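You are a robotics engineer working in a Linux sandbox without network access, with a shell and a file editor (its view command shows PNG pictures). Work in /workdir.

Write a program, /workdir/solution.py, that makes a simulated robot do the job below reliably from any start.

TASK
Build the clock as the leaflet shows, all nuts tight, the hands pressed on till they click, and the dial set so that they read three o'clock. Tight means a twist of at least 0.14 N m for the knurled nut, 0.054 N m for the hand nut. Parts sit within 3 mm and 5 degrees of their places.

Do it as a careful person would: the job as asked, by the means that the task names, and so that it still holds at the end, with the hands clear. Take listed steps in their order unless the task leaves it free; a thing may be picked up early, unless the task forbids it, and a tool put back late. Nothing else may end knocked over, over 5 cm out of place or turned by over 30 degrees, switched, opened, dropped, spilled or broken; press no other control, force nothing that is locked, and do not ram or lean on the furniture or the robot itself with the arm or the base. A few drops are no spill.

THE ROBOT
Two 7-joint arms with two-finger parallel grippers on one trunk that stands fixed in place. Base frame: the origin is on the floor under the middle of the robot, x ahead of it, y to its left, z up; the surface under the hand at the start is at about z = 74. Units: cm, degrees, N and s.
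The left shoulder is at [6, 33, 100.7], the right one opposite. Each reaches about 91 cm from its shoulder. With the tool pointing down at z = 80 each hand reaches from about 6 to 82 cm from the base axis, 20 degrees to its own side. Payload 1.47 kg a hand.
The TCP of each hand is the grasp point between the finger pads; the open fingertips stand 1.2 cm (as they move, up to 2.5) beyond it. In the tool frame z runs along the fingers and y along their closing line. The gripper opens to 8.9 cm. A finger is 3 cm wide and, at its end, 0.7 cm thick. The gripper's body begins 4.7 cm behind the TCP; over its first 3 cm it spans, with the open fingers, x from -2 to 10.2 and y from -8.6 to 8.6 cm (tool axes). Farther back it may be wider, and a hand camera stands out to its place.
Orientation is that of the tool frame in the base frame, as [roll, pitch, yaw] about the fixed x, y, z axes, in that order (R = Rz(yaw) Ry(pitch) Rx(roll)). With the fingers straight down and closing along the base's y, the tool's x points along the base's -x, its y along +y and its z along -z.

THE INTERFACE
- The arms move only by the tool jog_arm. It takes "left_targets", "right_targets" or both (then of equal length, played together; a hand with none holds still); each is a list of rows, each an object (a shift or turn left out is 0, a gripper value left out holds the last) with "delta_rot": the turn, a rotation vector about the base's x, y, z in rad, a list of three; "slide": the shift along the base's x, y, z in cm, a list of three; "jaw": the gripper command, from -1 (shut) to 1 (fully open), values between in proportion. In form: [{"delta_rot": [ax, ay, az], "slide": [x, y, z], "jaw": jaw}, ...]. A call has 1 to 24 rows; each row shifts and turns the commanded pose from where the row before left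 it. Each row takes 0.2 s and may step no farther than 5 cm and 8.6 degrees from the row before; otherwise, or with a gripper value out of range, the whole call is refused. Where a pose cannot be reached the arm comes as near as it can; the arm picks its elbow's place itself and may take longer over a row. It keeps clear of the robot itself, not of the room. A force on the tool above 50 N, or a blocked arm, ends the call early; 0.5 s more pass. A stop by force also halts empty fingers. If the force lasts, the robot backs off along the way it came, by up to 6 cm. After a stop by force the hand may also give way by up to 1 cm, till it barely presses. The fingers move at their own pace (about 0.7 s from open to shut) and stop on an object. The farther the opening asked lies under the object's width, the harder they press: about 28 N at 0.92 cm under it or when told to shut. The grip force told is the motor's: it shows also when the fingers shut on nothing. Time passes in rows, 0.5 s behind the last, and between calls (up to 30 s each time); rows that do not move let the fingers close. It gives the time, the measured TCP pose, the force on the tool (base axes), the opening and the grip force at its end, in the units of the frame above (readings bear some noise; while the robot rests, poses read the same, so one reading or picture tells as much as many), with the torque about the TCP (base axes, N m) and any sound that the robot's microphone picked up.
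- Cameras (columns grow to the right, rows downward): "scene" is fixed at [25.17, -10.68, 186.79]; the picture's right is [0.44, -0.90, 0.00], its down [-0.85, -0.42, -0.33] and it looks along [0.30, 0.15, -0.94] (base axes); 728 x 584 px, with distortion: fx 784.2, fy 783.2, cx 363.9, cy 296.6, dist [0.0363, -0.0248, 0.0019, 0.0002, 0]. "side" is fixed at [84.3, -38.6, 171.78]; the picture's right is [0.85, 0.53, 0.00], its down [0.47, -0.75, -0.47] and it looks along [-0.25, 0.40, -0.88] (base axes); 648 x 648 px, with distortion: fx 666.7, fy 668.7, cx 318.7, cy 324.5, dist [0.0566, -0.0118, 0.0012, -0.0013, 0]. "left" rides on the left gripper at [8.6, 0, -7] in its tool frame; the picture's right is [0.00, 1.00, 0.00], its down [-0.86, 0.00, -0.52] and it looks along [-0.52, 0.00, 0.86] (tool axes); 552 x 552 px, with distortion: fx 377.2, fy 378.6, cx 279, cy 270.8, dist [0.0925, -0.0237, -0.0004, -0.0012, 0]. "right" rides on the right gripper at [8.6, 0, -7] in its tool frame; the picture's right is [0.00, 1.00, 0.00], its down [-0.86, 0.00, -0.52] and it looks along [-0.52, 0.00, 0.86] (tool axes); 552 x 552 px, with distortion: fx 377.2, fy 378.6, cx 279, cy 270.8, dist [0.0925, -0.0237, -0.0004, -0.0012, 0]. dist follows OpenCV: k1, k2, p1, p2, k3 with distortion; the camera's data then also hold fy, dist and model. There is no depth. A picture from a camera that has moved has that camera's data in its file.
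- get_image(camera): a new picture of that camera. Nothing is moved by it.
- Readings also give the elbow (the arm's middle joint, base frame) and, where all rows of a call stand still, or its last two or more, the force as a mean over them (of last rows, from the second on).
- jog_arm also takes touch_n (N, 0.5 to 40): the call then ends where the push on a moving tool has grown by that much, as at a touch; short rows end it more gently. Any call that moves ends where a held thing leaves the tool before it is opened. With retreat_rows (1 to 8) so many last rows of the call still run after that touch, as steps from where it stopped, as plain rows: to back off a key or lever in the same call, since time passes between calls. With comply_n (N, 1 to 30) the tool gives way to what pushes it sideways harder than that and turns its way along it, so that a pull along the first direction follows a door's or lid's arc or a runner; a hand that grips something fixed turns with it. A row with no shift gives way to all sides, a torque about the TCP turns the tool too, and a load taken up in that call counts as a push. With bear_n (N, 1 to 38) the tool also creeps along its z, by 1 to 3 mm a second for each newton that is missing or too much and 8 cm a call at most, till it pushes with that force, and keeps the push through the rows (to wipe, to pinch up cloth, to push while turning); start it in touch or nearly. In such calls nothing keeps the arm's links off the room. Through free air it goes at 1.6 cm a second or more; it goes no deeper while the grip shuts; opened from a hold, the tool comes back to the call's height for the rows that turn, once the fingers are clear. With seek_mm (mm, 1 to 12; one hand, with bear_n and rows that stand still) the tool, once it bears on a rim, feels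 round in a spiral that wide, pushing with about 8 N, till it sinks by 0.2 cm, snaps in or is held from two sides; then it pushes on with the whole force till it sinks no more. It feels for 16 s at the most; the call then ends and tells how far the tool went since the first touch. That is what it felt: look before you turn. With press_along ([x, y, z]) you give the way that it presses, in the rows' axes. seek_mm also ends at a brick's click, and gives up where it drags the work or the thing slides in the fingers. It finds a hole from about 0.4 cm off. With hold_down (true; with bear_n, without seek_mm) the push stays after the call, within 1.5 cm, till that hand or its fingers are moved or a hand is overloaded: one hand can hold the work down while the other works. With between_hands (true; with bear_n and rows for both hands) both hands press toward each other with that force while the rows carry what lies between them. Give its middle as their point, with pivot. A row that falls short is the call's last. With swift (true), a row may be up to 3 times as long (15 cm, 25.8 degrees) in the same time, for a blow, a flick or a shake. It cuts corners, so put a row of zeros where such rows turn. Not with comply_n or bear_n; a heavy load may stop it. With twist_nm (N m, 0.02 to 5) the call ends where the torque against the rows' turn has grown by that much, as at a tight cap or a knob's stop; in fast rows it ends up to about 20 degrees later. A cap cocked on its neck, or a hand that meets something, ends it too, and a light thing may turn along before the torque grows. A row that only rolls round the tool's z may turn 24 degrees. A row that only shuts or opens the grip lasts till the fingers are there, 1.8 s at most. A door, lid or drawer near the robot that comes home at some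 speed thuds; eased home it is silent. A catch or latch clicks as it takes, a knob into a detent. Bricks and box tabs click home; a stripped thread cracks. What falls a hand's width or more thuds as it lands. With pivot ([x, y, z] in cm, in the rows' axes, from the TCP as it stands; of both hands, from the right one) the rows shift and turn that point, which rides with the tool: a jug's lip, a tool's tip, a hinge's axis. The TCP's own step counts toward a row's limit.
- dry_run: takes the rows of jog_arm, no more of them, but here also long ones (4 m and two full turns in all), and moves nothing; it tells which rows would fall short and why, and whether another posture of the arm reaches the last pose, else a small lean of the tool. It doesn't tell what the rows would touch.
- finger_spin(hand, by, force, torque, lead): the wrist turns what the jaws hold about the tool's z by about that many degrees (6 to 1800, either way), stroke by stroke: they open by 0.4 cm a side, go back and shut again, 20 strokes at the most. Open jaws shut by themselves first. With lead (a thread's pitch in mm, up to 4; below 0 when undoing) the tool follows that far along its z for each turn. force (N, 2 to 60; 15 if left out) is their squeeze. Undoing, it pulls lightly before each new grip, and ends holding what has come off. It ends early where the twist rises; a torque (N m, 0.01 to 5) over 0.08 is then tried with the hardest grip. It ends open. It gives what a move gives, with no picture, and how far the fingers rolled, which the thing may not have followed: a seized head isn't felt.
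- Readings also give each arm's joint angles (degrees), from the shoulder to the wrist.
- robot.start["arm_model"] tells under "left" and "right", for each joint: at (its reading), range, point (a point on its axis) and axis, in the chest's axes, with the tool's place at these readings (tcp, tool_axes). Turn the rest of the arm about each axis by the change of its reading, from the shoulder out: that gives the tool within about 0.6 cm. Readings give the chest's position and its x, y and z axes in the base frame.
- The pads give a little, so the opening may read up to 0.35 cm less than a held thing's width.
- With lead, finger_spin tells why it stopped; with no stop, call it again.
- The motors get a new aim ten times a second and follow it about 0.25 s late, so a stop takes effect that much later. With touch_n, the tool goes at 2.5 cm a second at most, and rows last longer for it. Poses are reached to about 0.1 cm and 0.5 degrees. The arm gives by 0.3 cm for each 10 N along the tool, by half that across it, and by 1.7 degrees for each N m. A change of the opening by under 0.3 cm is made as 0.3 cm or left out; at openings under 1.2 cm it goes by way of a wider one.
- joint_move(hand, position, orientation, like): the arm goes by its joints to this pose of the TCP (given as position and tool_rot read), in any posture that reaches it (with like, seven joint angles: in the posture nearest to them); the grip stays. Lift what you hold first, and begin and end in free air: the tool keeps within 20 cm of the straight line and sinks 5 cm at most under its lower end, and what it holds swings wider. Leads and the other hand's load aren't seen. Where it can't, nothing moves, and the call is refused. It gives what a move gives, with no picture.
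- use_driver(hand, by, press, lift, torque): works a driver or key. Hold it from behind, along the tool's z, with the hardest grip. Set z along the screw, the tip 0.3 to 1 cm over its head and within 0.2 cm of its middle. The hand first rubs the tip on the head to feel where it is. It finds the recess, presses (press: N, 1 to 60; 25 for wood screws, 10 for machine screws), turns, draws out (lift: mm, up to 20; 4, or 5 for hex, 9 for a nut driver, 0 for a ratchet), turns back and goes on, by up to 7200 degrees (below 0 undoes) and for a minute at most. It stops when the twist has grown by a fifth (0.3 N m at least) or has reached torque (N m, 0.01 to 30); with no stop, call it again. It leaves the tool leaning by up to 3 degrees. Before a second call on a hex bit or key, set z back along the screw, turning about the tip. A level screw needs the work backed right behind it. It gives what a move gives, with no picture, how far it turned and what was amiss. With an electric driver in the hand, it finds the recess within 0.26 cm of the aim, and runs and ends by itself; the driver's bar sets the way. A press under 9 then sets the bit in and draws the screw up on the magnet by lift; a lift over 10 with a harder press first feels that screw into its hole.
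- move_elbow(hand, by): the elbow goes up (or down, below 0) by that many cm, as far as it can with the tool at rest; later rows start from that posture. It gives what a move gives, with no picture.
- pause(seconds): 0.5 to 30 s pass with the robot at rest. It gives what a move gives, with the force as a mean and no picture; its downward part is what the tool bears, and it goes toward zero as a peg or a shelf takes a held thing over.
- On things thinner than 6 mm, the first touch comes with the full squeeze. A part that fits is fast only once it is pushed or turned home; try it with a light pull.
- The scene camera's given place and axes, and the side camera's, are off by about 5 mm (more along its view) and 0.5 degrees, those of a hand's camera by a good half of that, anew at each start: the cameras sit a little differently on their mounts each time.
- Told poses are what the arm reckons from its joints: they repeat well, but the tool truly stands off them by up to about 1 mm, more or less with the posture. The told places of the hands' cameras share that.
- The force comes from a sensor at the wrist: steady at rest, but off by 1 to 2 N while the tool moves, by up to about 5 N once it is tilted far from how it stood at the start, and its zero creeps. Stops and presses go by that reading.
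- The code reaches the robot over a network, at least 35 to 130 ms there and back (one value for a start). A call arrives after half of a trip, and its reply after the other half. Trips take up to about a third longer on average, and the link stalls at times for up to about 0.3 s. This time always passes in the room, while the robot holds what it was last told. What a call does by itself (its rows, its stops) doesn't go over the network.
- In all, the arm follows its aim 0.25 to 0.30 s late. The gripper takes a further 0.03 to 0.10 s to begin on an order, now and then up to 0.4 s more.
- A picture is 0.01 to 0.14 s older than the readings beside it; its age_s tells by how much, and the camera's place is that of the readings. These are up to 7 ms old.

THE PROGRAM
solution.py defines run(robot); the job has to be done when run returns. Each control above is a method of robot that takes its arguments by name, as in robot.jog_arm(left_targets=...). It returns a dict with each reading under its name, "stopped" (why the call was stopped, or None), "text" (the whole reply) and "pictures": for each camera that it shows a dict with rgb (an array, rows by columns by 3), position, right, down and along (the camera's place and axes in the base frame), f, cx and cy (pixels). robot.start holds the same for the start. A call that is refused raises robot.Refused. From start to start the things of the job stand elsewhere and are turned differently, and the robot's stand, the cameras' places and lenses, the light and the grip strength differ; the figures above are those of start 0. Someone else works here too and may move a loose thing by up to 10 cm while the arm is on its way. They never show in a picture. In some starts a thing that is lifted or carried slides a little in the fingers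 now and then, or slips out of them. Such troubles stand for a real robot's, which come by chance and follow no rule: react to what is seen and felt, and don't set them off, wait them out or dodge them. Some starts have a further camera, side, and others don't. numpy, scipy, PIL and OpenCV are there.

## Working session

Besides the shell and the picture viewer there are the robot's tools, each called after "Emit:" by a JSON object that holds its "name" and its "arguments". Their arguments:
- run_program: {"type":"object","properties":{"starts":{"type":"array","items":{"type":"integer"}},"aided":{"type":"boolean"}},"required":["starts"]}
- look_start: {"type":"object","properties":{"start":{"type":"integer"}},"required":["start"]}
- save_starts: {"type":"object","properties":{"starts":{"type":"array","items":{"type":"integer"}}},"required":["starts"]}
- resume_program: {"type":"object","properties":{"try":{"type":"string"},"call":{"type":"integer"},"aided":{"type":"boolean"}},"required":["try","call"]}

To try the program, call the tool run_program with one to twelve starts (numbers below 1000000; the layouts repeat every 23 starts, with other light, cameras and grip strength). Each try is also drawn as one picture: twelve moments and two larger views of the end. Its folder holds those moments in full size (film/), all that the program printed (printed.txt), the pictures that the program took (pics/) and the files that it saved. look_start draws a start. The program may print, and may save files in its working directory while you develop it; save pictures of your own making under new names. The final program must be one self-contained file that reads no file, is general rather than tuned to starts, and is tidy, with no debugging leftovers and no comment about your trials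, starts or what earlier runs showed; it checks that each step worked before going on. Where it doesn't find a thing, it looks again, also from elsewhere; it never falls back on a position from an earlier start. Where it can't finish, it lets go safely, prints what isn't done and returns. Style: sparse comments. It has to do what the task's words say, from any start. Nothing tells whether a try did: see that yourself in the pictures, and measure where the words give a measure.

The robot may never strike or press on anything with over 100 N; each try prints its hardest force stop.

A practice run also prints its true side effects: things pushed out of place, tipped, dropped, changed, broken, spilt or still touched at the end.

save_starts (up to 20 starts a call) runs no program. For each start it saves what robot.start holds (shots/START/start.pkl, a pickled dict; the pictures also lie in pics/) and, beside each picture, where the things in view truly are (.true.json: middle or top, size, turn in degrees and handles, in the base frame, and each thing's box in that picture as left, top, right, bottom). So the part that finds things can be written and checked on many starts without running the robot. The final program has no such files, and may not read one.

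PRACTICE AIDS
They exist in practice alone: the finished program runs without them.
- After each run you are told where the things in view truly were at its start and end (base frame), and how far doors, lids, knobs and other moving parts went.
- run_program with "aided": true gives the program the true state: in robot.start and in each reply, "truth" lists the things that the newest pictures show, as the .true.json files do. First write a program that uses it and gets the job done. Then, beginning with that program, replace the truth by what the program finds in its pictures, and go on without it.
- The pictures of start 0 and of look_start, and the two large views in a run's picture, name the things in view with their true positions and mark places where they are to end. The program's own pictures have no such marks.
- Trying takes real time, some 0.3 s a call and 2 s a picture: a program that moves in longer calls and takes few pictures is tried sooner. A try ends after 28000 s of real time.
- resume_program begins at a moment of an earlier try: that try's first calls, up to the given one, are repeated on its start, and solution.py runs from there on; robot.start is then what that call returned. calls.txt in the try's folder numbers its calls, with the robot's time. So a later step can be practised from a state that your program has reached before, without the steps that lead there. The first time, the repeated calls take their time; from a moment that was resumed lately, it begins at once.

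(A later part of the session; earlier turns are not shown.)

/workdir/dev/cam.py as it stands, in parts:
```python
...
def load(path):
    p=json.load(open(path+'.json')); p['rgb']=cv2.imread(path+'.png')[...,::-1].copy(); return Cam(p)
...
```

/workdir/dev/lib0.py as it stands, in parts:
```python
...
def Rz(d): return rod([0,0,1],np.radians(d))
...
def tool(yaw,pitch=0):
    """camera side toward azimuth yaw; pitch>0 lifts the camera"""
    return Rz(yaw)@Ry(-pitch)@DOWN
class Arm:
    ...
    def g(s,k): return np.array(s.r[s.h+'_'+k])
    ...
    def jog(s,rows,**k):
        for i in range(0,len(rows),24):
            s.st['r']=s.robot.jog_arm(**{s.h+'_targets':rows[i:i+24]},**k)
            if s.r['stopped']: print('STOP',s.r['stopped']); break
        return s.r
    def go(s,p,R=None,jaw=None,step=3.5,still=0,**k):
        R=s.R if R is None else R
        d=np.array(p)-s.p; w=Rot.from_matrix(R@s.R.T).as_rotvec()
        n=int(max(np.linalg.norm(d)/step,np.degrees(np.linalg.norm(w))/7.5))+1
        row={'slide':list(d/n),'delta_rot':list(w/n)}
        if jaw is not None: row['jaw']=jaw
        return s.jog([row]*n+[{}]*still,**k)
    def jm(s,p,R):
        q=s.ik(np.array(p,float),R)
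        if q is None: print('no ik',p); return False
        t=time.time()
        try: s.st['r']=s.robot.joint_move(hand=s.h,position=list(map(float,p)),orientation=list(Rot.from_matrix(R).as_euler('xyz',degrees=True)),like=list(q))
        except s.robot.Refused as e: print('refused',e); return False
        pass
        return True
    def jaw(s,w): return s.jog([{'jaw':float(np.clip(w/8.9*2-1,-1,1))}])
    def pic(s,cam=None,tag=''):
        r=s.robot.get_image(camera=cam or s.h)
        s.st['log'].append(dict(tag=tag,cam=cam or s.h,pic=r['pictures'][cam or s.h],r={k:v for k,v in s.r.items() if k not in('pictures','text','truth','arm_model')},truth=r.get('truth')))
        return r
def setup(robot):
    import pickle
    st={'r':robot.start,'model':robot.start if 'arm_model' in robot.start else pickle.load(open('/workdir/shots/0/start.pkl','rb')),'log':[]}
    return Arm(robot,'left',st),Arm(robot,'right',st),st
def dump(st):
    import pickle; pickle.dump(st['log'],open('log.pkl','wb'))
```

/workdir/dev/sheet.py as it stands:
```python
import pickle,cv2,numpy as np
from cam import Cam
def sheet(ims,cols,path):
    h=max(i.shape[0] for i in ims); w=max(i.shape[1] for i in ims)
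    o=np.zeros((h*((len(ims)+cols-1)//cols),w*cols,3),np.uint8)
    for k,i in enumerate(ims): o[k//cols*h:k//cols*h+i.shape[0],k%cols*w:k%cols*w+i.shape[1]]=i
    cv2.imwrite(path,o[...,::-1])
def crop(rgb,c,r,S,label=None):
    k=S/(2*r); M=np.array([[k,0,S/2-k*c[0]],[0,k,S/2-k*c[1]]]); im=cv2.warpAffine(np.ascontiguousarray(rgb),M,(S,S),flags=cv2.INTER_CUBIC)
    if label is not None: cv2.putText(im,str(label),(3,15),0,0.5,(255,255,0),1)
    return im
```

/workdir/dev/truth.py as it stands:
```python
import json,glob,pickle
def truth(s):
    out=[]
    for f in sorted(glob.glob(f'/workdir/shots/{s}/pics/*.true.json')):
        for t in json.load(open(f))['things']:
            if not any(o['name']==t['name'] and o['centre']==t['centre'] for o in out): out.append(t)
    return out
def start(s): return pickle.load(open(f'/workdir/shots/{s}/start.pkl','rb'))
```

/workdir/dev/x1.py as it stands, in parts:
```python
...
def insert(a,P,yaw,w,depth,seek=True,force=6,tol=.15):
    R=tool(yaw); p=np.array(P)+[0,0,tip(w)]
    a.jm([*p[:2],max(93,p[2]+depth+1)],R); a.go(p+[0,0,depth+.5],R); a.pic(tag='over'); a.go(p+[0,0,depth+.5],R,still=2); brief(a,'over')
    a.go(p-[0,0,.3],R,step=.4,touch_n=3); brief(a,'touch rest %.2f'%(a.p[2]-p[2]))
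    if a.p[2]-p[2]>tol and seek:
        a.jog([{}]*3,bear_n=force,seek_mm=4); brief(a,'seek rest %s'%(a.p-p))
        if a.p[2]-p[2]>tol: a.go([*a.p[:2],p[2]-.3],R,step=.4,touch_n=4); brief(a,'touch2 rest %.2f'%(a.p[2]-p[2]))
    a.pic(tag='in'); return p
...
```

View /workdir/view/a.png

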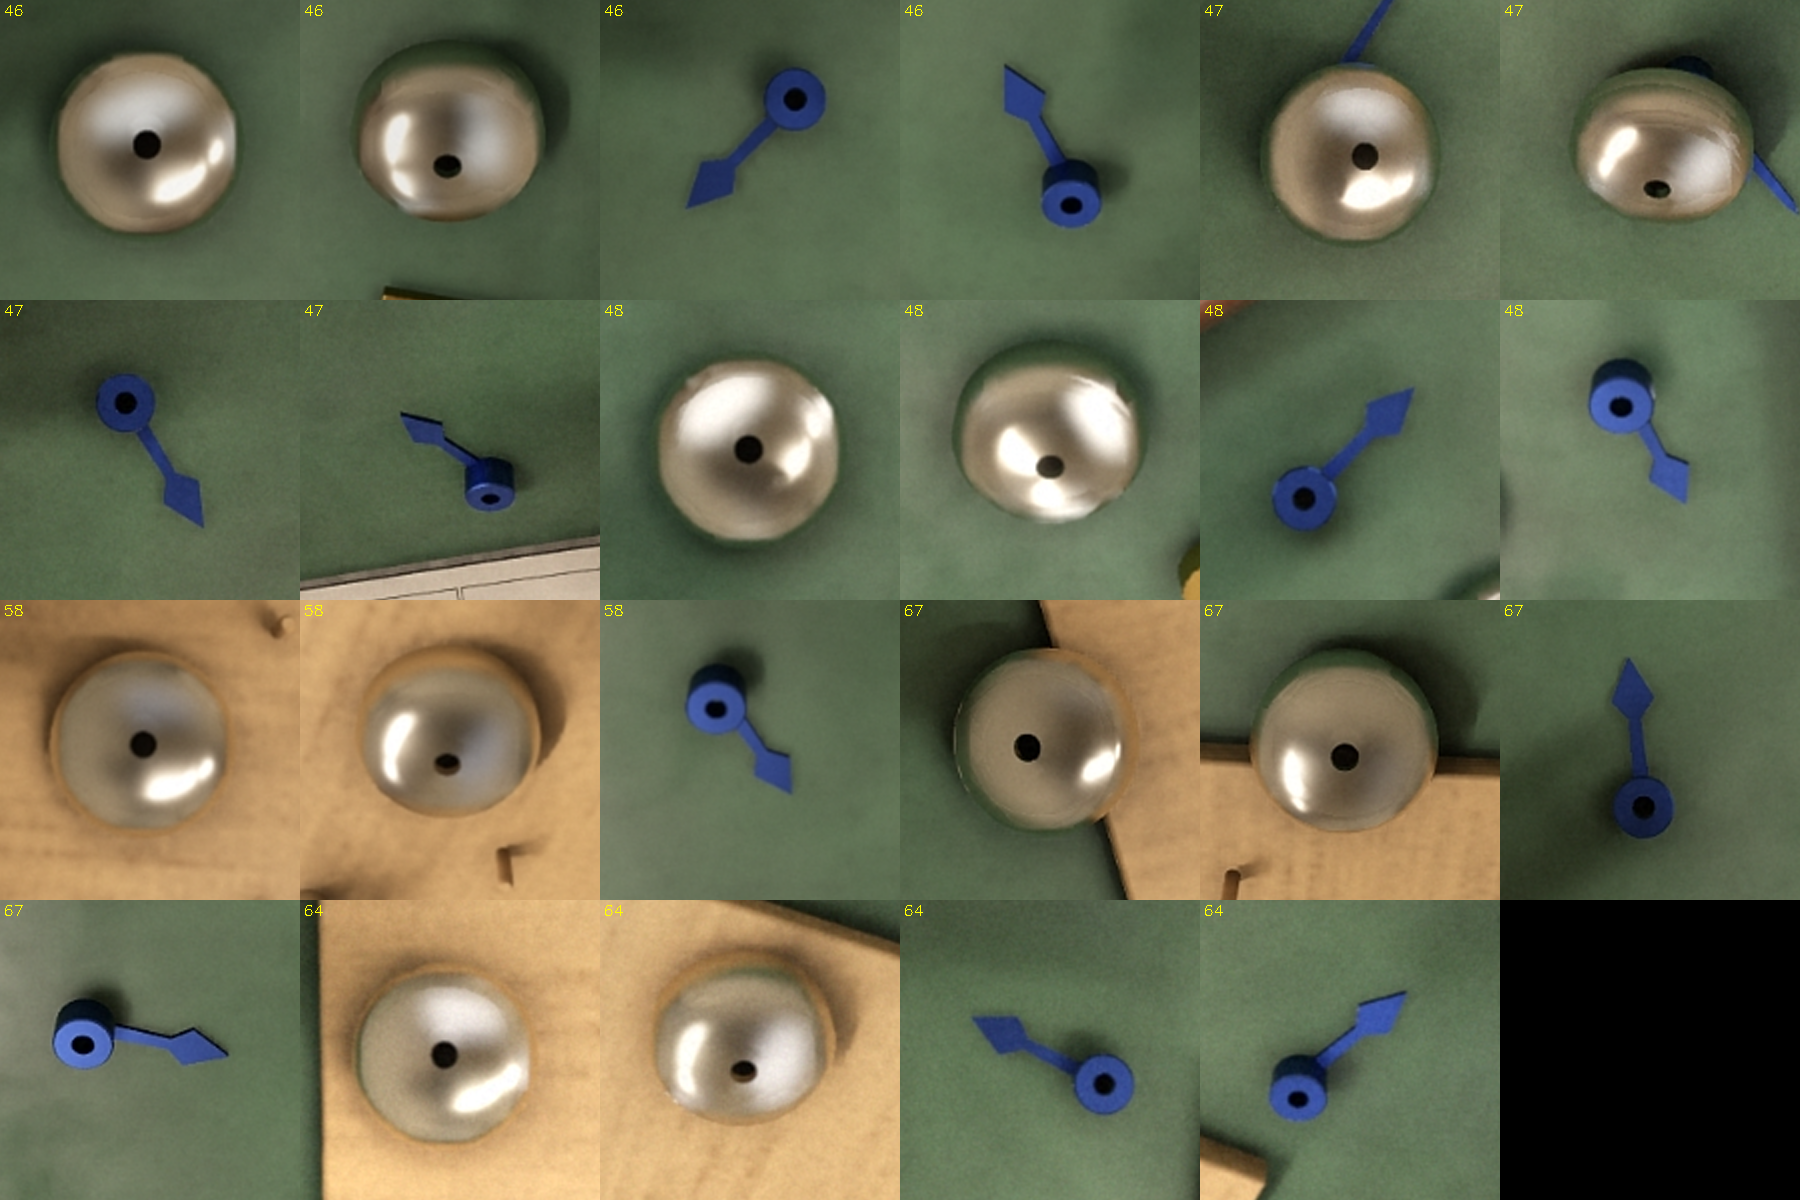

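```bash
cd /workdir; tail -30 runs/006_start20/printed.txt | cut -c1-220; tail -5 runs/006_start20/calls.txt | cut -c1-200; python -c "
import sys; sys.path.insert(0,'dev')
from truth import *
for t in truth(20): print(t['name'],t['centre'],t['yaw'],t['tilt'])
"
```

```text
STOP stopped in row 4 (right hand): the force on the tool changed by as much as was asked; the commanded pose now lies on the row's line, as far along as the tool got
touch rest 1.35 t 213.2 [ 38.5  -11.89  85.17] F [-0.3 -0.4  0.2] M [0.02 0.01 0.  ] w 2.16 27.9 stopped in row 4 (right hand): the force on the tool changed by as much as was asked; the commanded pose now lies on the ro
spin t 232.2 [ 38.45 -11.9   84.88] F [ 0.  -0.3 -0.3] M [0.04 0.   0.  ] w 0.0 22.8 the grip shut on nothing ['fingers rolled: 120.0', 'strokes: 2', 'stopped: the grip shut on nothing']
t: 232.2
left_position: [38.1, 47.97, 101.97]
left_tool_rot: [-179.9, -0.1, 0.0]
left_force: [0.2, -0.3, 0.3]
left_mean force: [0.21, -0.24, 0.2]
left_moment: [0.04, 0.03, -0.01]
left_opening: 2.16
left_grasp_force: 0.2
left_joint angles: [-25.8, -24.2, 0.6, 131.8, 0.3, 72.3, -25.2]
left_elbow: [-0.51, 29.79, 129.59]
right_position: [38.45, -11.9, 84.88]
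right_tool_rot: [179.9, 0.1, 55.1]
right_force: [0.0, -0.3, -0.3]
right_mean force: [-0.06, -0.22, -0.17]
right_moment: [0.04, 0.0, 0.0]
right_opening: 0.0
right_grasp_force: 22.8
right_joint angles: [30.9, -4.8, 2.2, 143.8, 0.1, 41.0, -22.0]
right_elbow: [8.28, -31.39, 130.29]
chest position: [0.0, 0.01, 100.7]
chest axes: [[1.0, 0.0, 0.0], [0.0, 1.0, 0.0], [0.0, 0.0, 1.0]]
fingers rolled: 120.0
strokes: 2
stopped: the grip shut on nothing
   truth knurled nut [68.3, 13.5, 74.6] -45.0 0 [74.0, 75.2]
   truth knurled nut [36.2, -17.5, 74.6] -46.0 0 [74.0, 75.2]
   truth knurled nut [37.2, -19.7, 74.6] 112.0 0 [74.0, 75.2]
127 211.9 s jog_arm
128 213.2 s jog_arm
129 213.2 s get_image
130 232.2 s finger_spin
131 232.2 s get_image
clock plinth [40.8, -4.1, 79.7] -95.0 0
spring barrel [69.3, 35.0, 76.1] 87.0 0
centre wheel [47.4, 24.7, 77.1] -133.0 0
copper wheel [55.8, -9.2, 76.1] -15.0 0
escape wheel [59.9, -1.7, 76.1] -112.0 0
clock anchor [68.2, 7.0, 76.1] 75.0 0
front plate [55.1, -49.8, 74.8] -18.0 0
chapter ring [63.2, -20.6, 75.5] -96.0 0
clock bell [85.8, 31.7, 74.9] 71.0 0
knurled nut [68.3, 13.5, 74.6] -45.0 0
knurled nut [49.9, -38.7, 74.6] 63.0 0
hour hand [54.6, 8.0, 74.5] 30.0 0
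minute hand [65.9, 24.8, 74.5] 15.0 0
hand nut [54.7, -38.1, 74.5] -5.0 0
knurled nut [37.2, -19.7, 74.6] 112.0 0
plate rest [50.1, -28.5, 74.7] -90.0 0
```

```bash
cd /workdir; cat dev/m1.py | head -40; cp solution.py dev/collect.py
cat > dev/x2.py <<'E'
from lib0 import *
def tip(w): return np.sqrt(5.5**2-(w/2-.9)**2)-3
def brief(a,tag):
    r=a.r; extra=[l for l in r['text'].split('\n') if not l.startswith(('t:','left_','right_','chest','left joints','right joints','stopped in'))]
    print(tag,'t',r['t'],a.p,'F',a.g('force'),'M',a.r[a.h+'_moment'],'w',a.g('opening'),a.g('grasp_force'),(r['stopped'] or '')[:40],extra)
def tr(a,name,cam='scene'):
    T=a.pic(cam,tag='t:'+name).get('truth') or []
    for t in T:
        if t['name']==name: print('   truth',t['name'],t['centre'],t['yaw'],t['tilt'],t['foot_top_z'])
    return T
def pick(a,P,yaw,w,wopen,pitch=0):
    R=tool(yaw,pitch); p=np.array(P)-R[:,2]*tip(w)
    a.jm([*(p-R[:,2]*3)[:2],92],R); a.go(p-R[:,2]*3,R,jaw=wopen/4.45-1); a.go(p,R,step=1)
    a.jaw(0); brief(a,'shut'); a.go(p+[0,0,3],R,step=1); a.go([*p[:2],92],R); a.pic(tag='held')
def insert(a,P,yaw,w,depth,force=4,tol=.15,seek=3):
    R=tool(yaw); p=np.array(P)+[0,0,tip(w)]
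    a.jm([*p[:2],max(93,p[2]+depth+1)],R); a.go(p+[0,0,depth+.5],R,still=2); a.pic(tag='over')
    a.go(p-[0,0,.3],R,step=.3,touch_n=3); brief(a,'touch rest %.2f'%(a.p[2]-p[2]))
    if a.p[2]-p[2]>tol and seek:
        a.jog([{}]*3,bear_n=force,seek_mm=seek); brief(a,'seek rest %s'%(a.p-p))
    a.pic(tag='in'); return p
def leave(a,w,name):
    a.jaw(w); a.go(a.p+[0,0,3],step=1); a.go([*a.p[:2],94]); a.pic(tag='left '+name)
def park(a): a.jm([38,a.sg*48,102],tool(0))
def spin(a,**k):
    a.st['r']=a.robot.finger_spin(hand=a.h,**k); brief(a,'spin')
E
cat > solution.py <<'E'
import sys; sys.path.insert(0,'/workdir/dev')
from x2 import *
def run(robot):
    L,R,st=setup(robot)
    def PL(x,y,z): return np.array([56.1,1.0,74])+Rz(-94)@[x,y,z]
    try:
        park(L)
        pick(R,[63.5,-43.5,74.1],-15,5.4,7.5)
        p=insert(R,PL(0,-1.5,6.86),-94+180,5.4,6); leave(R,7,'plate')
        d=R.p-p; d[2]=0; print('off',d)
        pick(R,[71.7,-6,74.1],20,2.16,4)
        insert(R,PL(7.86,-1.5,7.2)+d,0,2.16,2)
        spin(R,by=360,lead=1.5,torque=0.2); R.pic(tag='spun')
        spin(R,by=1800,lead=1.5,torque=0.2); R.pic(tag='spun')
        leave(R,4,'nut'); park(R); tr(R,'knurled nut'); tr(R,'front plate'); tr(R,'clock plinth')
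    finally: dump(st)
E
```

```text
from eng0 import *
from sheet import *
log=pickle.load(open('../runs/005_start20/log.pkl','rb'))
V=[View(l['pic']) for l in log[:11]]
def plate(d):
    S=Shape(); S.poly([(-d['hx'],-d['hy']),(d['hx'],-d['hy']),(d['hx'],d['hy']),(-d['hx'],d['hy'])],d['z'],25); return S
d,x,m,sh=bundle(plate,dict(hx=10,hy=6,z=2.2),['z'],V,[40.8,-4.1,74,-95],np.zeros(6),True,Ls=(10,6,4))
d,x,m,sh=bundle(plate,d,['z','hx','hy'],V,x,m,True,Ls=(3,2,2)); print(sh)
pickle.dump((x,m,sh),open('cal20r.pkl','wb'))
from cam import tri
for v,s in zip(V,sh): v.mount(m); v.o=v.o+s
R=pose(x); f=lambda P:(P-x[:3])@R
for name,a,b in [('barrel',(226,306),(272,237)),('centre',(280,370),(254,341)),('copper',(311,338),(272,346)),('esc',(351,327),(232,339)),('anchor',(359,291),(221,306))]:
    print(name,f(tri([V[2],V[4]],[a,b])))
for name,a,b in [('pl',(150,318),(292,173)),('pr',(409,340),(231,392)),('bell',(122,219),(417,177))]: print(name,f(tri([V[2],V[4]],[a,b])))
```

Emit:
{"name": "run_program", "arguments": {"starts": [58], "aided": true}}

```text
start 58: the program ran to its end; ended at 144 s after 41 calls; force stops 0; side effects: none; picture: runs/009_start58/film.png
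truly, at the start (base frame, cm): clock plinth middle [56.1, 1.0, 79.7], turned -94.0 degrees; spring barrel middle [80.2, 36.4, 76.1], turned -81.0 degrees; centre wheel middle [57.8, 50.1, 76.1], turned -179.0 degrees; copper wheel middle [70.1, 8.3, 76.1], turned 31.0 degrees; escape wheel middle [38.4, 41.4, 76.1], turned 136.0 degrees; clock anchor middle [56.4, 27.2, 77.1], turned -52.0 degrees; front plate middle [63.5, -43.5, 74.8], turned -15.0 degrees; chapter ring middle [64.4, -22.7, 75.5], turned -124.0 degrees; clock bell middle [58.3, 35.0, 75.9], turned -7.0 degrees; knurled nut middle [44.5, 16.2, 74.6], turned 128.0 degrees; knurled nut middle [71.7, -6.0, 74.6], turned -142.0 degrees; hour hand middle [34.8, 23.7, 74.5], turned -57.0 degrees; minute hand middle [75.1, 30.3, 74.5], turned 68.0 degrees; hand nut middle [44.1, -14.9, 74.5], turned -14.0 degrees; knurled nut middle [70.7, -34.8, 74.6], turned 14.0 degrees; plate rest middle [50.1, -23.5, 74.7], turned -90.0 degrees
truly, at the end (base frame, cm): clock plinth middle [56.1, 1.0, 79.7], turned -94.0 degrees; spring barrel middle [80.2, 36.4, 76.1], turned -81.0 degrees; centre wheel middle [57.8, 50.1, 76.1], turned -179.0 degrees; copper wheel middle [70.1, 8.3, 76.1], turned 31.0 degrees; escape wheel middle [38.4, 41.4, 76.1], turned 136.0 degrees; clock anchor middle [56.4, 27.2, 77.1], turned -52.0 degrees; front plate middle [54.6, 1.1, 81.6], turned 86.0 degrees; chapter ring middle [64.4, -22.7, 75.5], turned -124.0 degrees; clock bell middle [58.3, 35.0, 75.9], turned -7.0 degrees; knurled nut middle [44.5, 16.2, 74.6], turned 128.0 degrees; knurled nut middle [54.0, -6.7, 82.0], turned -141.0 degrees; hour hand middle [34.8, 23.7, 74.5], turned -57.0 degrees; minute hand middle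 [75.1, 30.3, 74.5], turned 68.0 degrees; hand nut middle [44.1, -14.9, 74.5], turned -14.0 degrees; knurled nut middle [70.7, -34.8, 74.6], turned 14.0 degrees; wheel board middle [57.5, 31.6, 75.2], turned -92.0 degrees
shut t 11.3 [ 63.44 -43.51  76.3 ] F [-0.1  0.3  0.1] M [-0.02, 0.12, 0.03] w 5.4 28.0  []
STOP stopped in row 23 (right hand): the force on the tool changed by as much as was asked; the commanded pose now lies on the row's line, as far along as the tool got
touch rest 0.03 t 22.9 [54.61  1.   83.09] F [-0.2  0.2 -2.5] M [0.06, -0.04, -0.01] w 5.4 27.8 stopped in row 23 (right hand): the forc []
off [-0.01 -0.1   0.  ]
no ik [np.float64(71.7), np.float64(-6.0), 92]
shut t 33.3 [71.64 -5.99 76.54] F [-1.2  0.   2. ] M [0.0, -0.08, 0.0] w 2.18 27.4  []
STOP stopped in row 7 (right hand): the force on the tool changed by as much as was asked; the commanded pose now lies on the row's line, as far along as the tool got
touch rest 1.23 t 42.1 [54.1  -6.85 84.93] F [-0.5  0.3 -0.2] M [-0.04, -0.08, -0.01] w 2.18 27.7 stopped in row 7 (right hand): the force []
STOP stopped in row 3 (right hand): it sank and bears again, or is held from two sides; the commanded pose is now the measured one
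seek rest [-0.22  0.23  0.61] t 46.9 [53.82 -6.61 84.31] F [0.3 0.5 0.3] M [-0.06, -0.07, 0.03] w 2.18 28.1 stopped in row 3 (right hand): it sank a ['the right tool went since the first touch: [-0.28, 0.25, -0.63]']
spin t 73.8 [54.03 -6.61 84.18] F [-0.5  0.  -0.1] M [0.0, -0.08, 0.0] w 3.29 0.0  ['fingers rolled: 360.0', 'strokes: 4']
spin t 135.2 [54.02 -6.6  83.93] F [-0.2  0.2  0.5] M [-0.03, -0.02, -0.01] w 3.29 0.0  ['fingers rolled: 1060.0', 'strokes: 7']
   truth knurled nut [44.5, 16.2, 74.6] 128.0 0 [74.0, 75.2]
   truth knurled nut [54.0, -6.7, 82.0] -141.0 0 [81.4, 82.6]
   truth knurled nut [70.7, -34.8, 74.6] 14.0 0 [74.0, 75.2]
   truth front plate [54.6, 1.1, 81.6] 86.0 0 [80.8, 82.5]
   truth clock plinth [56.1, 1.0, 79.7] -94.0 0 [74.0, 85.5]
```

```bash
cd /workdir; cat > dev/lv.py <<'E'
import sys,pickle,glob,cv2; sys.path.insert(0,'/workdir/dev')
from sheet import *
L=pickle.load(open(glob.glob(f'/workdir/runs/{sys.argv[1]}*/log.pkl')[0],'rb'))
L=[l for l in L if l['cam'] in('left','right')]
if len(sys.argv)>2: L=eval('L['+sys.argv[2]+']')
sheet([crop(l['pic']['rgb'],(276,340),170,400,l['tag']) for l in L],4,'/workdir/view/a.png')
E
python dev/lv.py 009; cat runs/009*/calls.txt | tail -15
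```

```text
27 42.1 s jog_arm
28 46.9 s jog_arm
29 47.0 s get_image
30 73.8 s finger_spin
31 73.9 s get_image
32 135.2 s finger_spin
33 135.2 s get_image
34 136.2 s jog_arm
35 137.6 s jog_arm
36 138.8 s jog_arm
37 138.9 s get_image
38 143.6 s joint_move
39 143.7 s get_image
40 143.8 s get_image
41 143.8 s get_image
```

View /workdir/view/a.png

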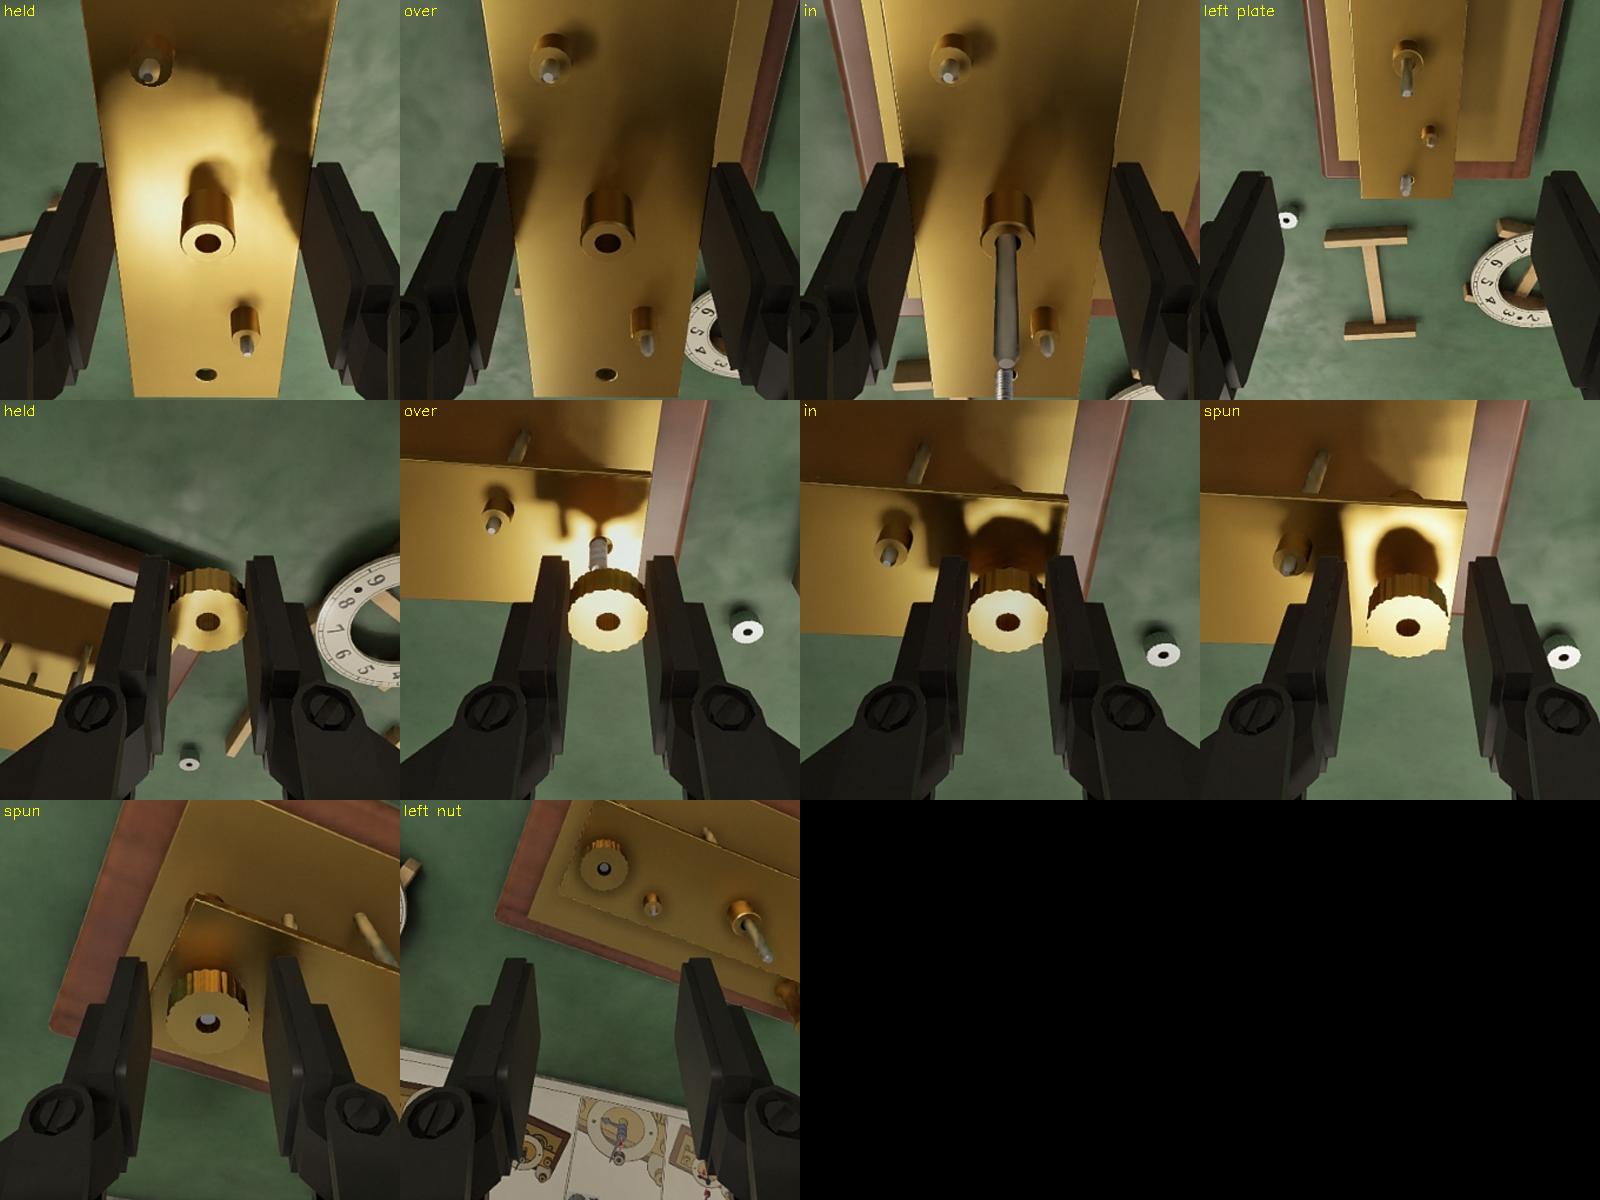

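```bash
cd /workdir; cat > solution.py <<'E'
import sys; sys.path.insert(0,'/workdir/dev')
from x2 import *
def run(robot):
    L,R,st=setup(robot)
    def PL(x,y,z): return np.array([56.1,1.0,74])+Rz(-94)@[x,y,z]
    try:
        for i in range(3):
            spin(R,by=1800,lead=1.0,torque=0.2); print({k:v for k,v in R.r.items() if k not in('text','pictures','truth') and not k.startswith(('left','right','chest'))}); tr(R,'knurled nut','right')
            if 'stopped:' in R.r['text']: break
        leave(R,4,'nut'); park(R); tr(R,'clock plinth')
        pick(L,[58.3,35,75.1],0,4.6,6.5)
        insert(L,PL(-8.87,4.54,6.04-1.55),-30,4.6,3.5); leave(L,6.5,'bell'); tr(L,'clock bell','left'); park(L)
        pick(R,np.array([64.4,-22.7,75.0])+Rz(-124)@[0,-4.72,0],-124,2.25,4.5)
        insert(R,PL(0,-1.5-4.72,7.1+1.13-.4),-94,2.25,4.5); leave(R,4,'ring'); tr(R,'chapter ring','right'); park(R); tr(R,'chapter ring')
    finally: dump(st)
E
```

```text
(no output)
```

Emit:
{"name": "resume_program", "arguments": {"try": "009_start58", "call": 32, "aided": true}}

```text
start 58: the program ran to its end; ended at 261 s after 46 calls; force stops 0; side effects: none; picture: runs/010_start58/film.png
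truly, at the start (base frame, cm): clock plinth middle [56.1, 1.0, 79.7], turned -94.0 degrees; spring barrel middle [80.2, 36.4, 76.1], turned -81.0 degrees; centre wheel middle [57.8, 50.1, 76.1], turned -179.0 degrees; copper wheel middle [70.1, 8.3, 76.1], turned 31.0 degrees; escape wheel middle [38.4, 41.4, 76.1], turned 136.0 degrees; clock anchor middle [56.4, 27.2, 77.1], turned -52.0 degrees; front plate middle [63.5, -43.5, 74.8], turned -15.0 degrees; chapter ring middle [64.4, -22.7, 75.5], turned -124.0 degrees; clock bell middle [58.3, 35.0, 75.9], turned -7.0 degrees; knurled nut middle [44.5, 16.2, 74.6], turned 128.0 degrees; knurled nut middle [71.7, -6.0, 74.6], turned -142.0 degrees; hour hand middle [34.8, 23.7, 74.5], turned -57.0 degrees; minute hand middle [75.1, 30.3, 74.5], turned 68.0 degrees; hand nut middle [44.1, -14.9, 74.5], turned -14.0 degrees; knurled nut middle [70.7, -34.8, 74.6], turned 14.0 degrees; plate rest middle [50.1, -23.5, 74.7], turned -90.0 degrees
truly, at the end (base frame, cm): clock plinth middle [56.1, 1.0, 79.7], turned -94.0 degrees; spring barrel middle [80.2, 36.4, 76.1], turned -81.0 degrees; centre wheel middle [57.8, 50.1, 76.1], turned -179.0 degrees; copper wheel middle [70.1, 8.3, 76.1], turned 31.0 degrees; escape wheel middle [38.4, 41.4, 76.1], turned 136.0 degrees; clock anchor middle [56.4, 27.2, 77.1], turned -52.0 degrees; front plate middle [54.6, 1.1, 81.6], turned 85.0 degrees; chapter ring middle [54.6, 1.1, 82.1], turned -95.0 degrees; clock bell middle [61.3, 9.5, 79.5], turned -36.0 degrees; knurled nut middle [44.5, 16.2, 74.6], turned 128.0 degrees; knurled nut middle [54.0, -6.7, 81.8], turned -171.0 degrees; hour hand middle [34.8, 23.7, 74.5], turned -57.0 degrees; minute hand middle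 [75.1, 30.3, 74.5], turned 68.0 degrees; hand nut middle [44.1, -14.9, 74.5], turned -14.0 degrees; knurled nut middle [70.7, -34.8, 74.6], turned 14.0 degrees; wheel board middle [57.5, 31.6, 75.2], turned -92.0 degrees
spin t 201.7 [53.93 -6.66 83.69] F [-0.5  0.1  0.3] M [-0.02, -0.08, 0.01] w 3.37 0.2 the twist at the wrist rose to the torqu ['fingers rolled: 667.0', 'strokes: 8', 'stopped: the twist at the wrist rose to the torque asked for']
{'stopped': 'the twist at the wrist rose to the torque asked for', 't': 201.7, 'fingers rolled': 667.0, 'strokes': 8}
   truth knurled nut [44.5, 16.2, 74.6] 128.0 0 [74.0, 75.2]
   truth knurled nut [54.0, -6.7, 81.8] -171.0 0 [81.2, 82.4]
   truth knurled nut [70.7, -34.8, 74.6] 14.0 0 [74.0, 75.2]
   truth clock plinth [56.1, 1.0, 79.7] -94.0 0 [74.0, 85.5]
shut t 215.7 [58.2  35.03 77.34] F [0.1 0.  0.4] M [0.01, 0.0, 0.0] w 4.74 27.7  []
STOP stopped in row 10 (left hand): the force on the tool changed by as much as was asked; the commanded pose now lies on the row's line, as far along as the tool got
touch rest 1.71 t 224.4 [61.31  9.6  82.52] F [0.  0.  0.8] M [0.0, 0.0, 0.0] w 4.74 27.7 stopped in row 10 (left hand): the force []
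STOP stopped in row 3 (left hand): it sank and bears again, or is held from two sides; the commanded pose is now the measured one
seek rest [-0.03 -0.    0.1 ] t 228.8 [61.22  9.53 80.91] F [ 0.3 -0.1  0.8] M [0.0, 0.02, 0.0] w 4.74 27.6 stopped in row 3 (left hand): it sank an ['the left tool went since the first touch: [-0.06, -0.07, -1.6]']
   truth clock bell [61.3, 9.5, 79.5] -36.0 0 [78.6, 80.4]
shut t 243.1 [ 60.43 -19.98  77.5 ] F [-0.2  0.4  0.4] M [-0.05, -0.02, -0.02] w 2.59 27.7  []
STOP stopped in row 18 (right hand): the force on the tool changed by as much as was asked; the commanded pose now lies on the row's line, as far along as the tool got
touch rest -0.22 t 253.1 [49.97  1.43 84.11] F [2.3 0.5 1.2] M [-0.09, -0.09, -0.09] w 2.59 27.7 stopped in row 18 (right hand): the forc []
   truth chapter ring [54.6, 1.1, 82.1] -95.0 0 [82.0, 82.3]
   truth chapter ring [54.6, 1.1, 82.1] -95.0 0 [82.0, 82.3]
```

```bash
cd /workdir; python dev/lv.py 010; tail -3 runs/010*/calls.txt
```

```text
76 256.7 s get_image
77 260.6 s joint_move
78 260.7 s get_image
```

View /workdir/view/a.png

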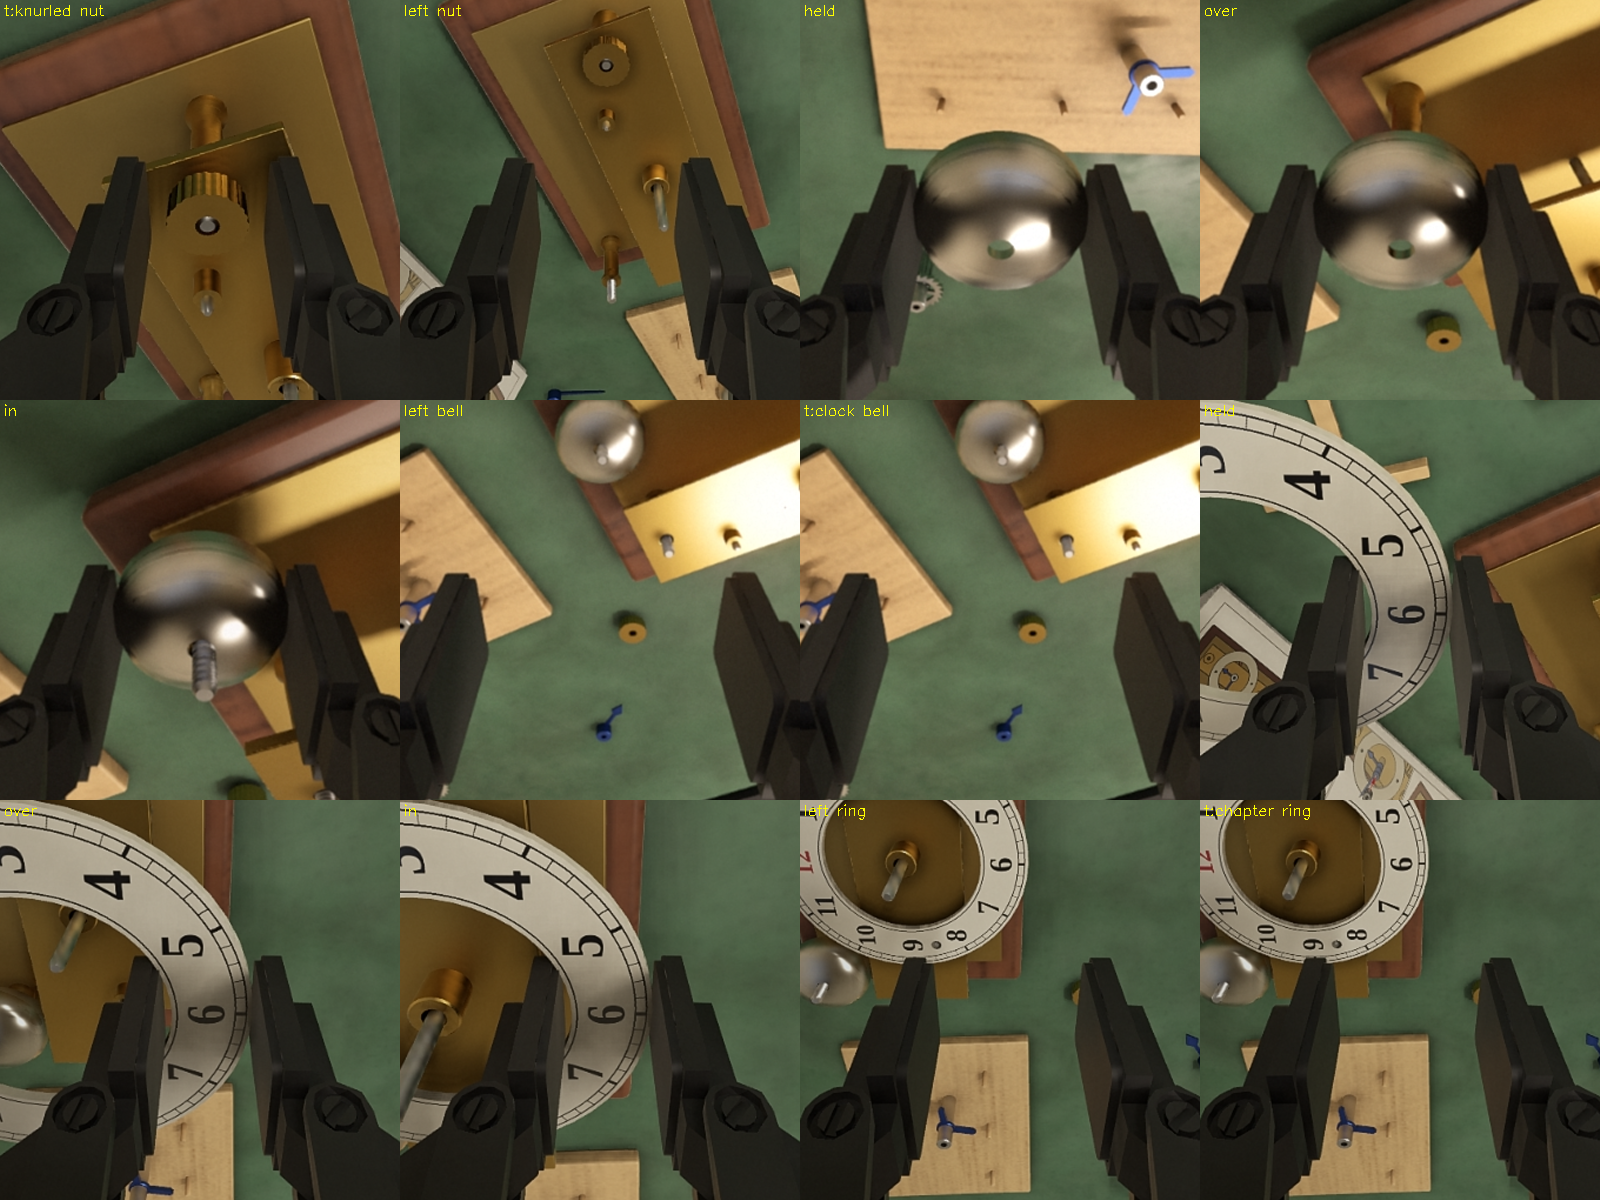

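```bash
cd /workdir
cat > solution.py <<'E'
import sys; sys.path.insert(0,'/workdir/dev')
from x2 import *
def run(robot):
    L,R,st=setup(robot)
    def PL(x,y,z): return np.array([56.1,1.0,74])+Rz(-94)@[x,y,z]
    def press(a,name):
        for f in (6,12,20,28,36):
            a.jog([{}]*5,bear_n=f); brief(a,'bear %d'%f)
            if 'click' in a.r['text']: print({k:v for k,v in a.r.items() if k not in('text','pictures','truth') and not k.startswith(('left','right','chest'))}); break
        a.pic(tag='pressed'); tr(a,name,a.h)
    try:
        pick(L,np.array([34.8,23.7,74.25])-Rz(-57)@[1.53,0,0],-57,1.46,3.5)
        insert(L,PL(0,-1.5,8.5+.25),-94,1.46,3.3); press(L,'hour hand'); leave(L,3,'hour'); tr(L,'hour hand','left')
        pick(L,np.array([75.1,30.3,74.25])-Rz(68)@[0,2.4,0],68+90-180,1.46,3.5)
        insert(L,PL(0,-1.5,9.5+.25),-94+90-180,1.46,2.3); press(L,'minute hand'); leave(L,3,'minute'); tr(L,'minute hand','left'); park(L)
        pick(R,[44.1,-14.9,74.25],20,1.7,3.5)
        insert(R,PL(0,-1.5,10.5+.25),20,1.7,1.3)
        for i in range(4):
            spin(R,by=1800,lead=.8,torque=0.079); tr(R,'hand nut','right');
            if 'stopped:' in R.r['text']: break
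        leave(R,3,'nut'); park(R); tr(R,'minute hand'); tr(R,'hour hand')
    finally: dump(st)
E
```

```text
(no output)
```

Emit:
{"name": "resume_program", "arguments": {"try": "010_start58", "call": 78, "aided": true}}

```text
start 58: the program ran to its end; ended at 528 s after 76 calls; force stops 1, the hardest at 54 N; side effects: none; picture: runs/011_start58/film.png
truly, at the start (base frame, cm): clock plinth middle [56.1, 1.0, 79.7], turned -94.0 degrees; spring barrel middle [80.2, 36.4, 76.1], turned -81.0 degrees; centre wheel middle [57.8, 50.1, 76.1], turned -179.0 degrees; copper wheel middle [70.1, 8.3, 76.1], turned 31.0 degrees; escape wheel middle [38.4, 41.4, 76.1], turned 136.0 degrees; clock anchor middle [56.4, 27.2, 77.1], turned -52.0 degrees; front plate middle [63.5, -43.5, 74.8], turned -15.0 degrees; chapter ring middle [64.4, -22.7, 75.5], turned -124.0 degrees; clock bell middle [58.3, 35.0, 75.9], turned -7.0 degrees; knurled nut middle [44.5, 16.2, 74.6], turned 128.0 degrees; knurled nut middle [71.7, -6.0, 74.6], turned -142.0 degrees; hour hand middle [34.8, 23.7, 74.5], turned -57.0 degrees; minute hand middle [75.1, 30.3, 74.5], turned 68.0 degrees; hand nut middle [44.1, -14.9, 74.5], turned -14.0 degrees; knurled nut middle [70.7, -34.8, 74.6], turned 14.0 degrees; plate rest middle [50.1, -23.5, 74.7], turned -90.0 degrees
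truly, at the end (base frame, cm): clock plinth middle [56.1, 1.0, 79.7], turned -94.0 degrees; spring barrel middle [80.2, 36.4, 76.1], turned -81.0 degrees; centre wheel middle [57.8, 50.1, 76.1], turned -179.0 degrees; copper wheel middle [70.1, 8.3, 76.1], turned 31.0 degrees; escape wheel middle [38.4, 41.4, 76.1], turned 136.0 degrees; clock anchor middle [56.4, 27.2, 77.1], turned -52.0 degrees; front plate middle [54.6, 1.0, 81.6], turned 85.0 degrees; chapter ring middle [54.6, 1.1, 82.1], turned -95.0 degrees; clock bell middle [61.3, 9.5, 79.5], turned -36.0 degrees; knurled nut middle [44.5, 16.2, 74.6], turned 128.0 degrees; knurled nut middle [54.0, -6.7, 81.8], turned -171.0 degrees; hour hand middle [54.5, -0.5, 83.0], turned -94.0 degrees; minute hand middle [52.4, 2.1, 84.0], turned 65.0 degrees; hand nut middle [54.6, 1.1, 85.1], turned -7.0 degrees; knurled nut middle [70.7, -34.8, 74.6], turned 14.0 degrees; wheel board middle [57.5, 31.6, 75.2], turned -92.0 degrees
 M [0.05, 0.02, 0.0] w 1.41 28.0  ['stops so far: 1, the hardest at 54 N']
bear 12 t 334.8 [54.49  1.08 86.45] F [-5.2  3.7 11.9] M [0.07, 0.09, 0.01] w 1.41 27.8  ['stops so far: 1, the hardest at 54 N']
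bear 20 t 336.4 [54.59  1.09 86.21] F [-6.3  3.9 17.5] M [0.14, 0.17, 0.01] w 1.41 27.7  ['stops so far: 1, the hardest at 54 N']
bear 28 t 338.0 [54.7   1.08 85.9 ] F [-10.7   7.7  27.7] M [0.24, 0.26, 0.01] w 1.41 27.4  ['stops so far: 1, the hardest at 54 N']
bear 36 t 339.6 [54.71  1.1  85.84] F [-13.2  10.5  35.6] M [0.34, 0.36, 0.03] w 1.41 27.8  ['stops so far: 1, the hardest at 54 N']
   truth minute hand [57.0, 0.9, 84.1] -94.0 0 [83.6, 84.6]
   truth minute hand [57.0, 1.0, 84.2] -93.0 0 [83.7, 84.7]
shut t 356.4 [ 43.99 -14.93  76.74] F [-0.5  0.6  0.9] M [-0.1, -0.08, -0.01] w 1.66 28.6  ['stops so far: 1, the hardest at 54 N']
STOP stopped in row 5 (right hand): the force on the tool changed by as much as was asked; the commanded pose now lies on the row's line, as far along as the tool got
touch rest 0.79 t 364.5 [54.59  1.11 88.04] F [-0.2  0.4  0.6] M [-0.06, 0.03, -0.01] w 1.66 27.6 stopped in row 5 (right hand): the force ['stops so far: 1, the hardest at 54 N']
STOP stopped in row 3 (right hand): it sank and bears again, or is held from two sides; the commanded pose is now the measured one
seek rest [-0.09 -0.01  0.55] t 370.4 [54.51  1.09 87.8 ] F [-0.3  1.5  1.5] M [-0.1, -0.1, -0.02] w 1.63 28.4 stopped in row 3 (right hand): it sank a ['the right tool went since the first touch: [-0.08, -0.01, -0.28]', 'stops so far: 1, the hardest at 54 N']
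spin t 432.0 [54.54  1.18 87.58] F [-0.1  0.3  1.2] M [-0.04, -0.03, -0.02] w 2.55 0.0  ['stops so far: 1, the hardest at 54 N', 'fingers rolled: 1070.0', 'strokes: 7']
   truth hand nut [54.6, 1.1, 85.4] -1.0 0 [84.8, 85.9]
spin t 501.8 [54.51  1.12 87.26] F [-0.5  0.6  0.9] M [-0.08, -0.07, 0.0] w 2.55 0.1  ['heard: snap', 'stops so far: 1, the hardest at 54 N', 'fingers rolled: 1060.0', 'strokes: 7']
   truth hand nut [54.6, 1.1, 85.1] 19.0 0 [84.6, 85.7]
spin t 521.3 [54.59  1.13 87.28] F [-0.3  0.7  1. ] M [-0.11, -0.04, -0.01] w 2.55 0.0 the twist at the wrist rose to the torqu ['stops so far: 1, the hardest at 54 N', 'fingers rolled: 21.0', 'strokes: 2', 'stopped: the twist at the wrist rose to the torque asked for']
   truth hand nut [54.6, 1.1, 85.1] -7.0 0 [84.6, 85.7]
   truth minute hand [52.4, 2.1, 84.0] 65.0 0 [83.5, 84.5]
   truth hour hand [54.5, -0.5, 83.0] -94.0 0 [82.5, 83.5]
```

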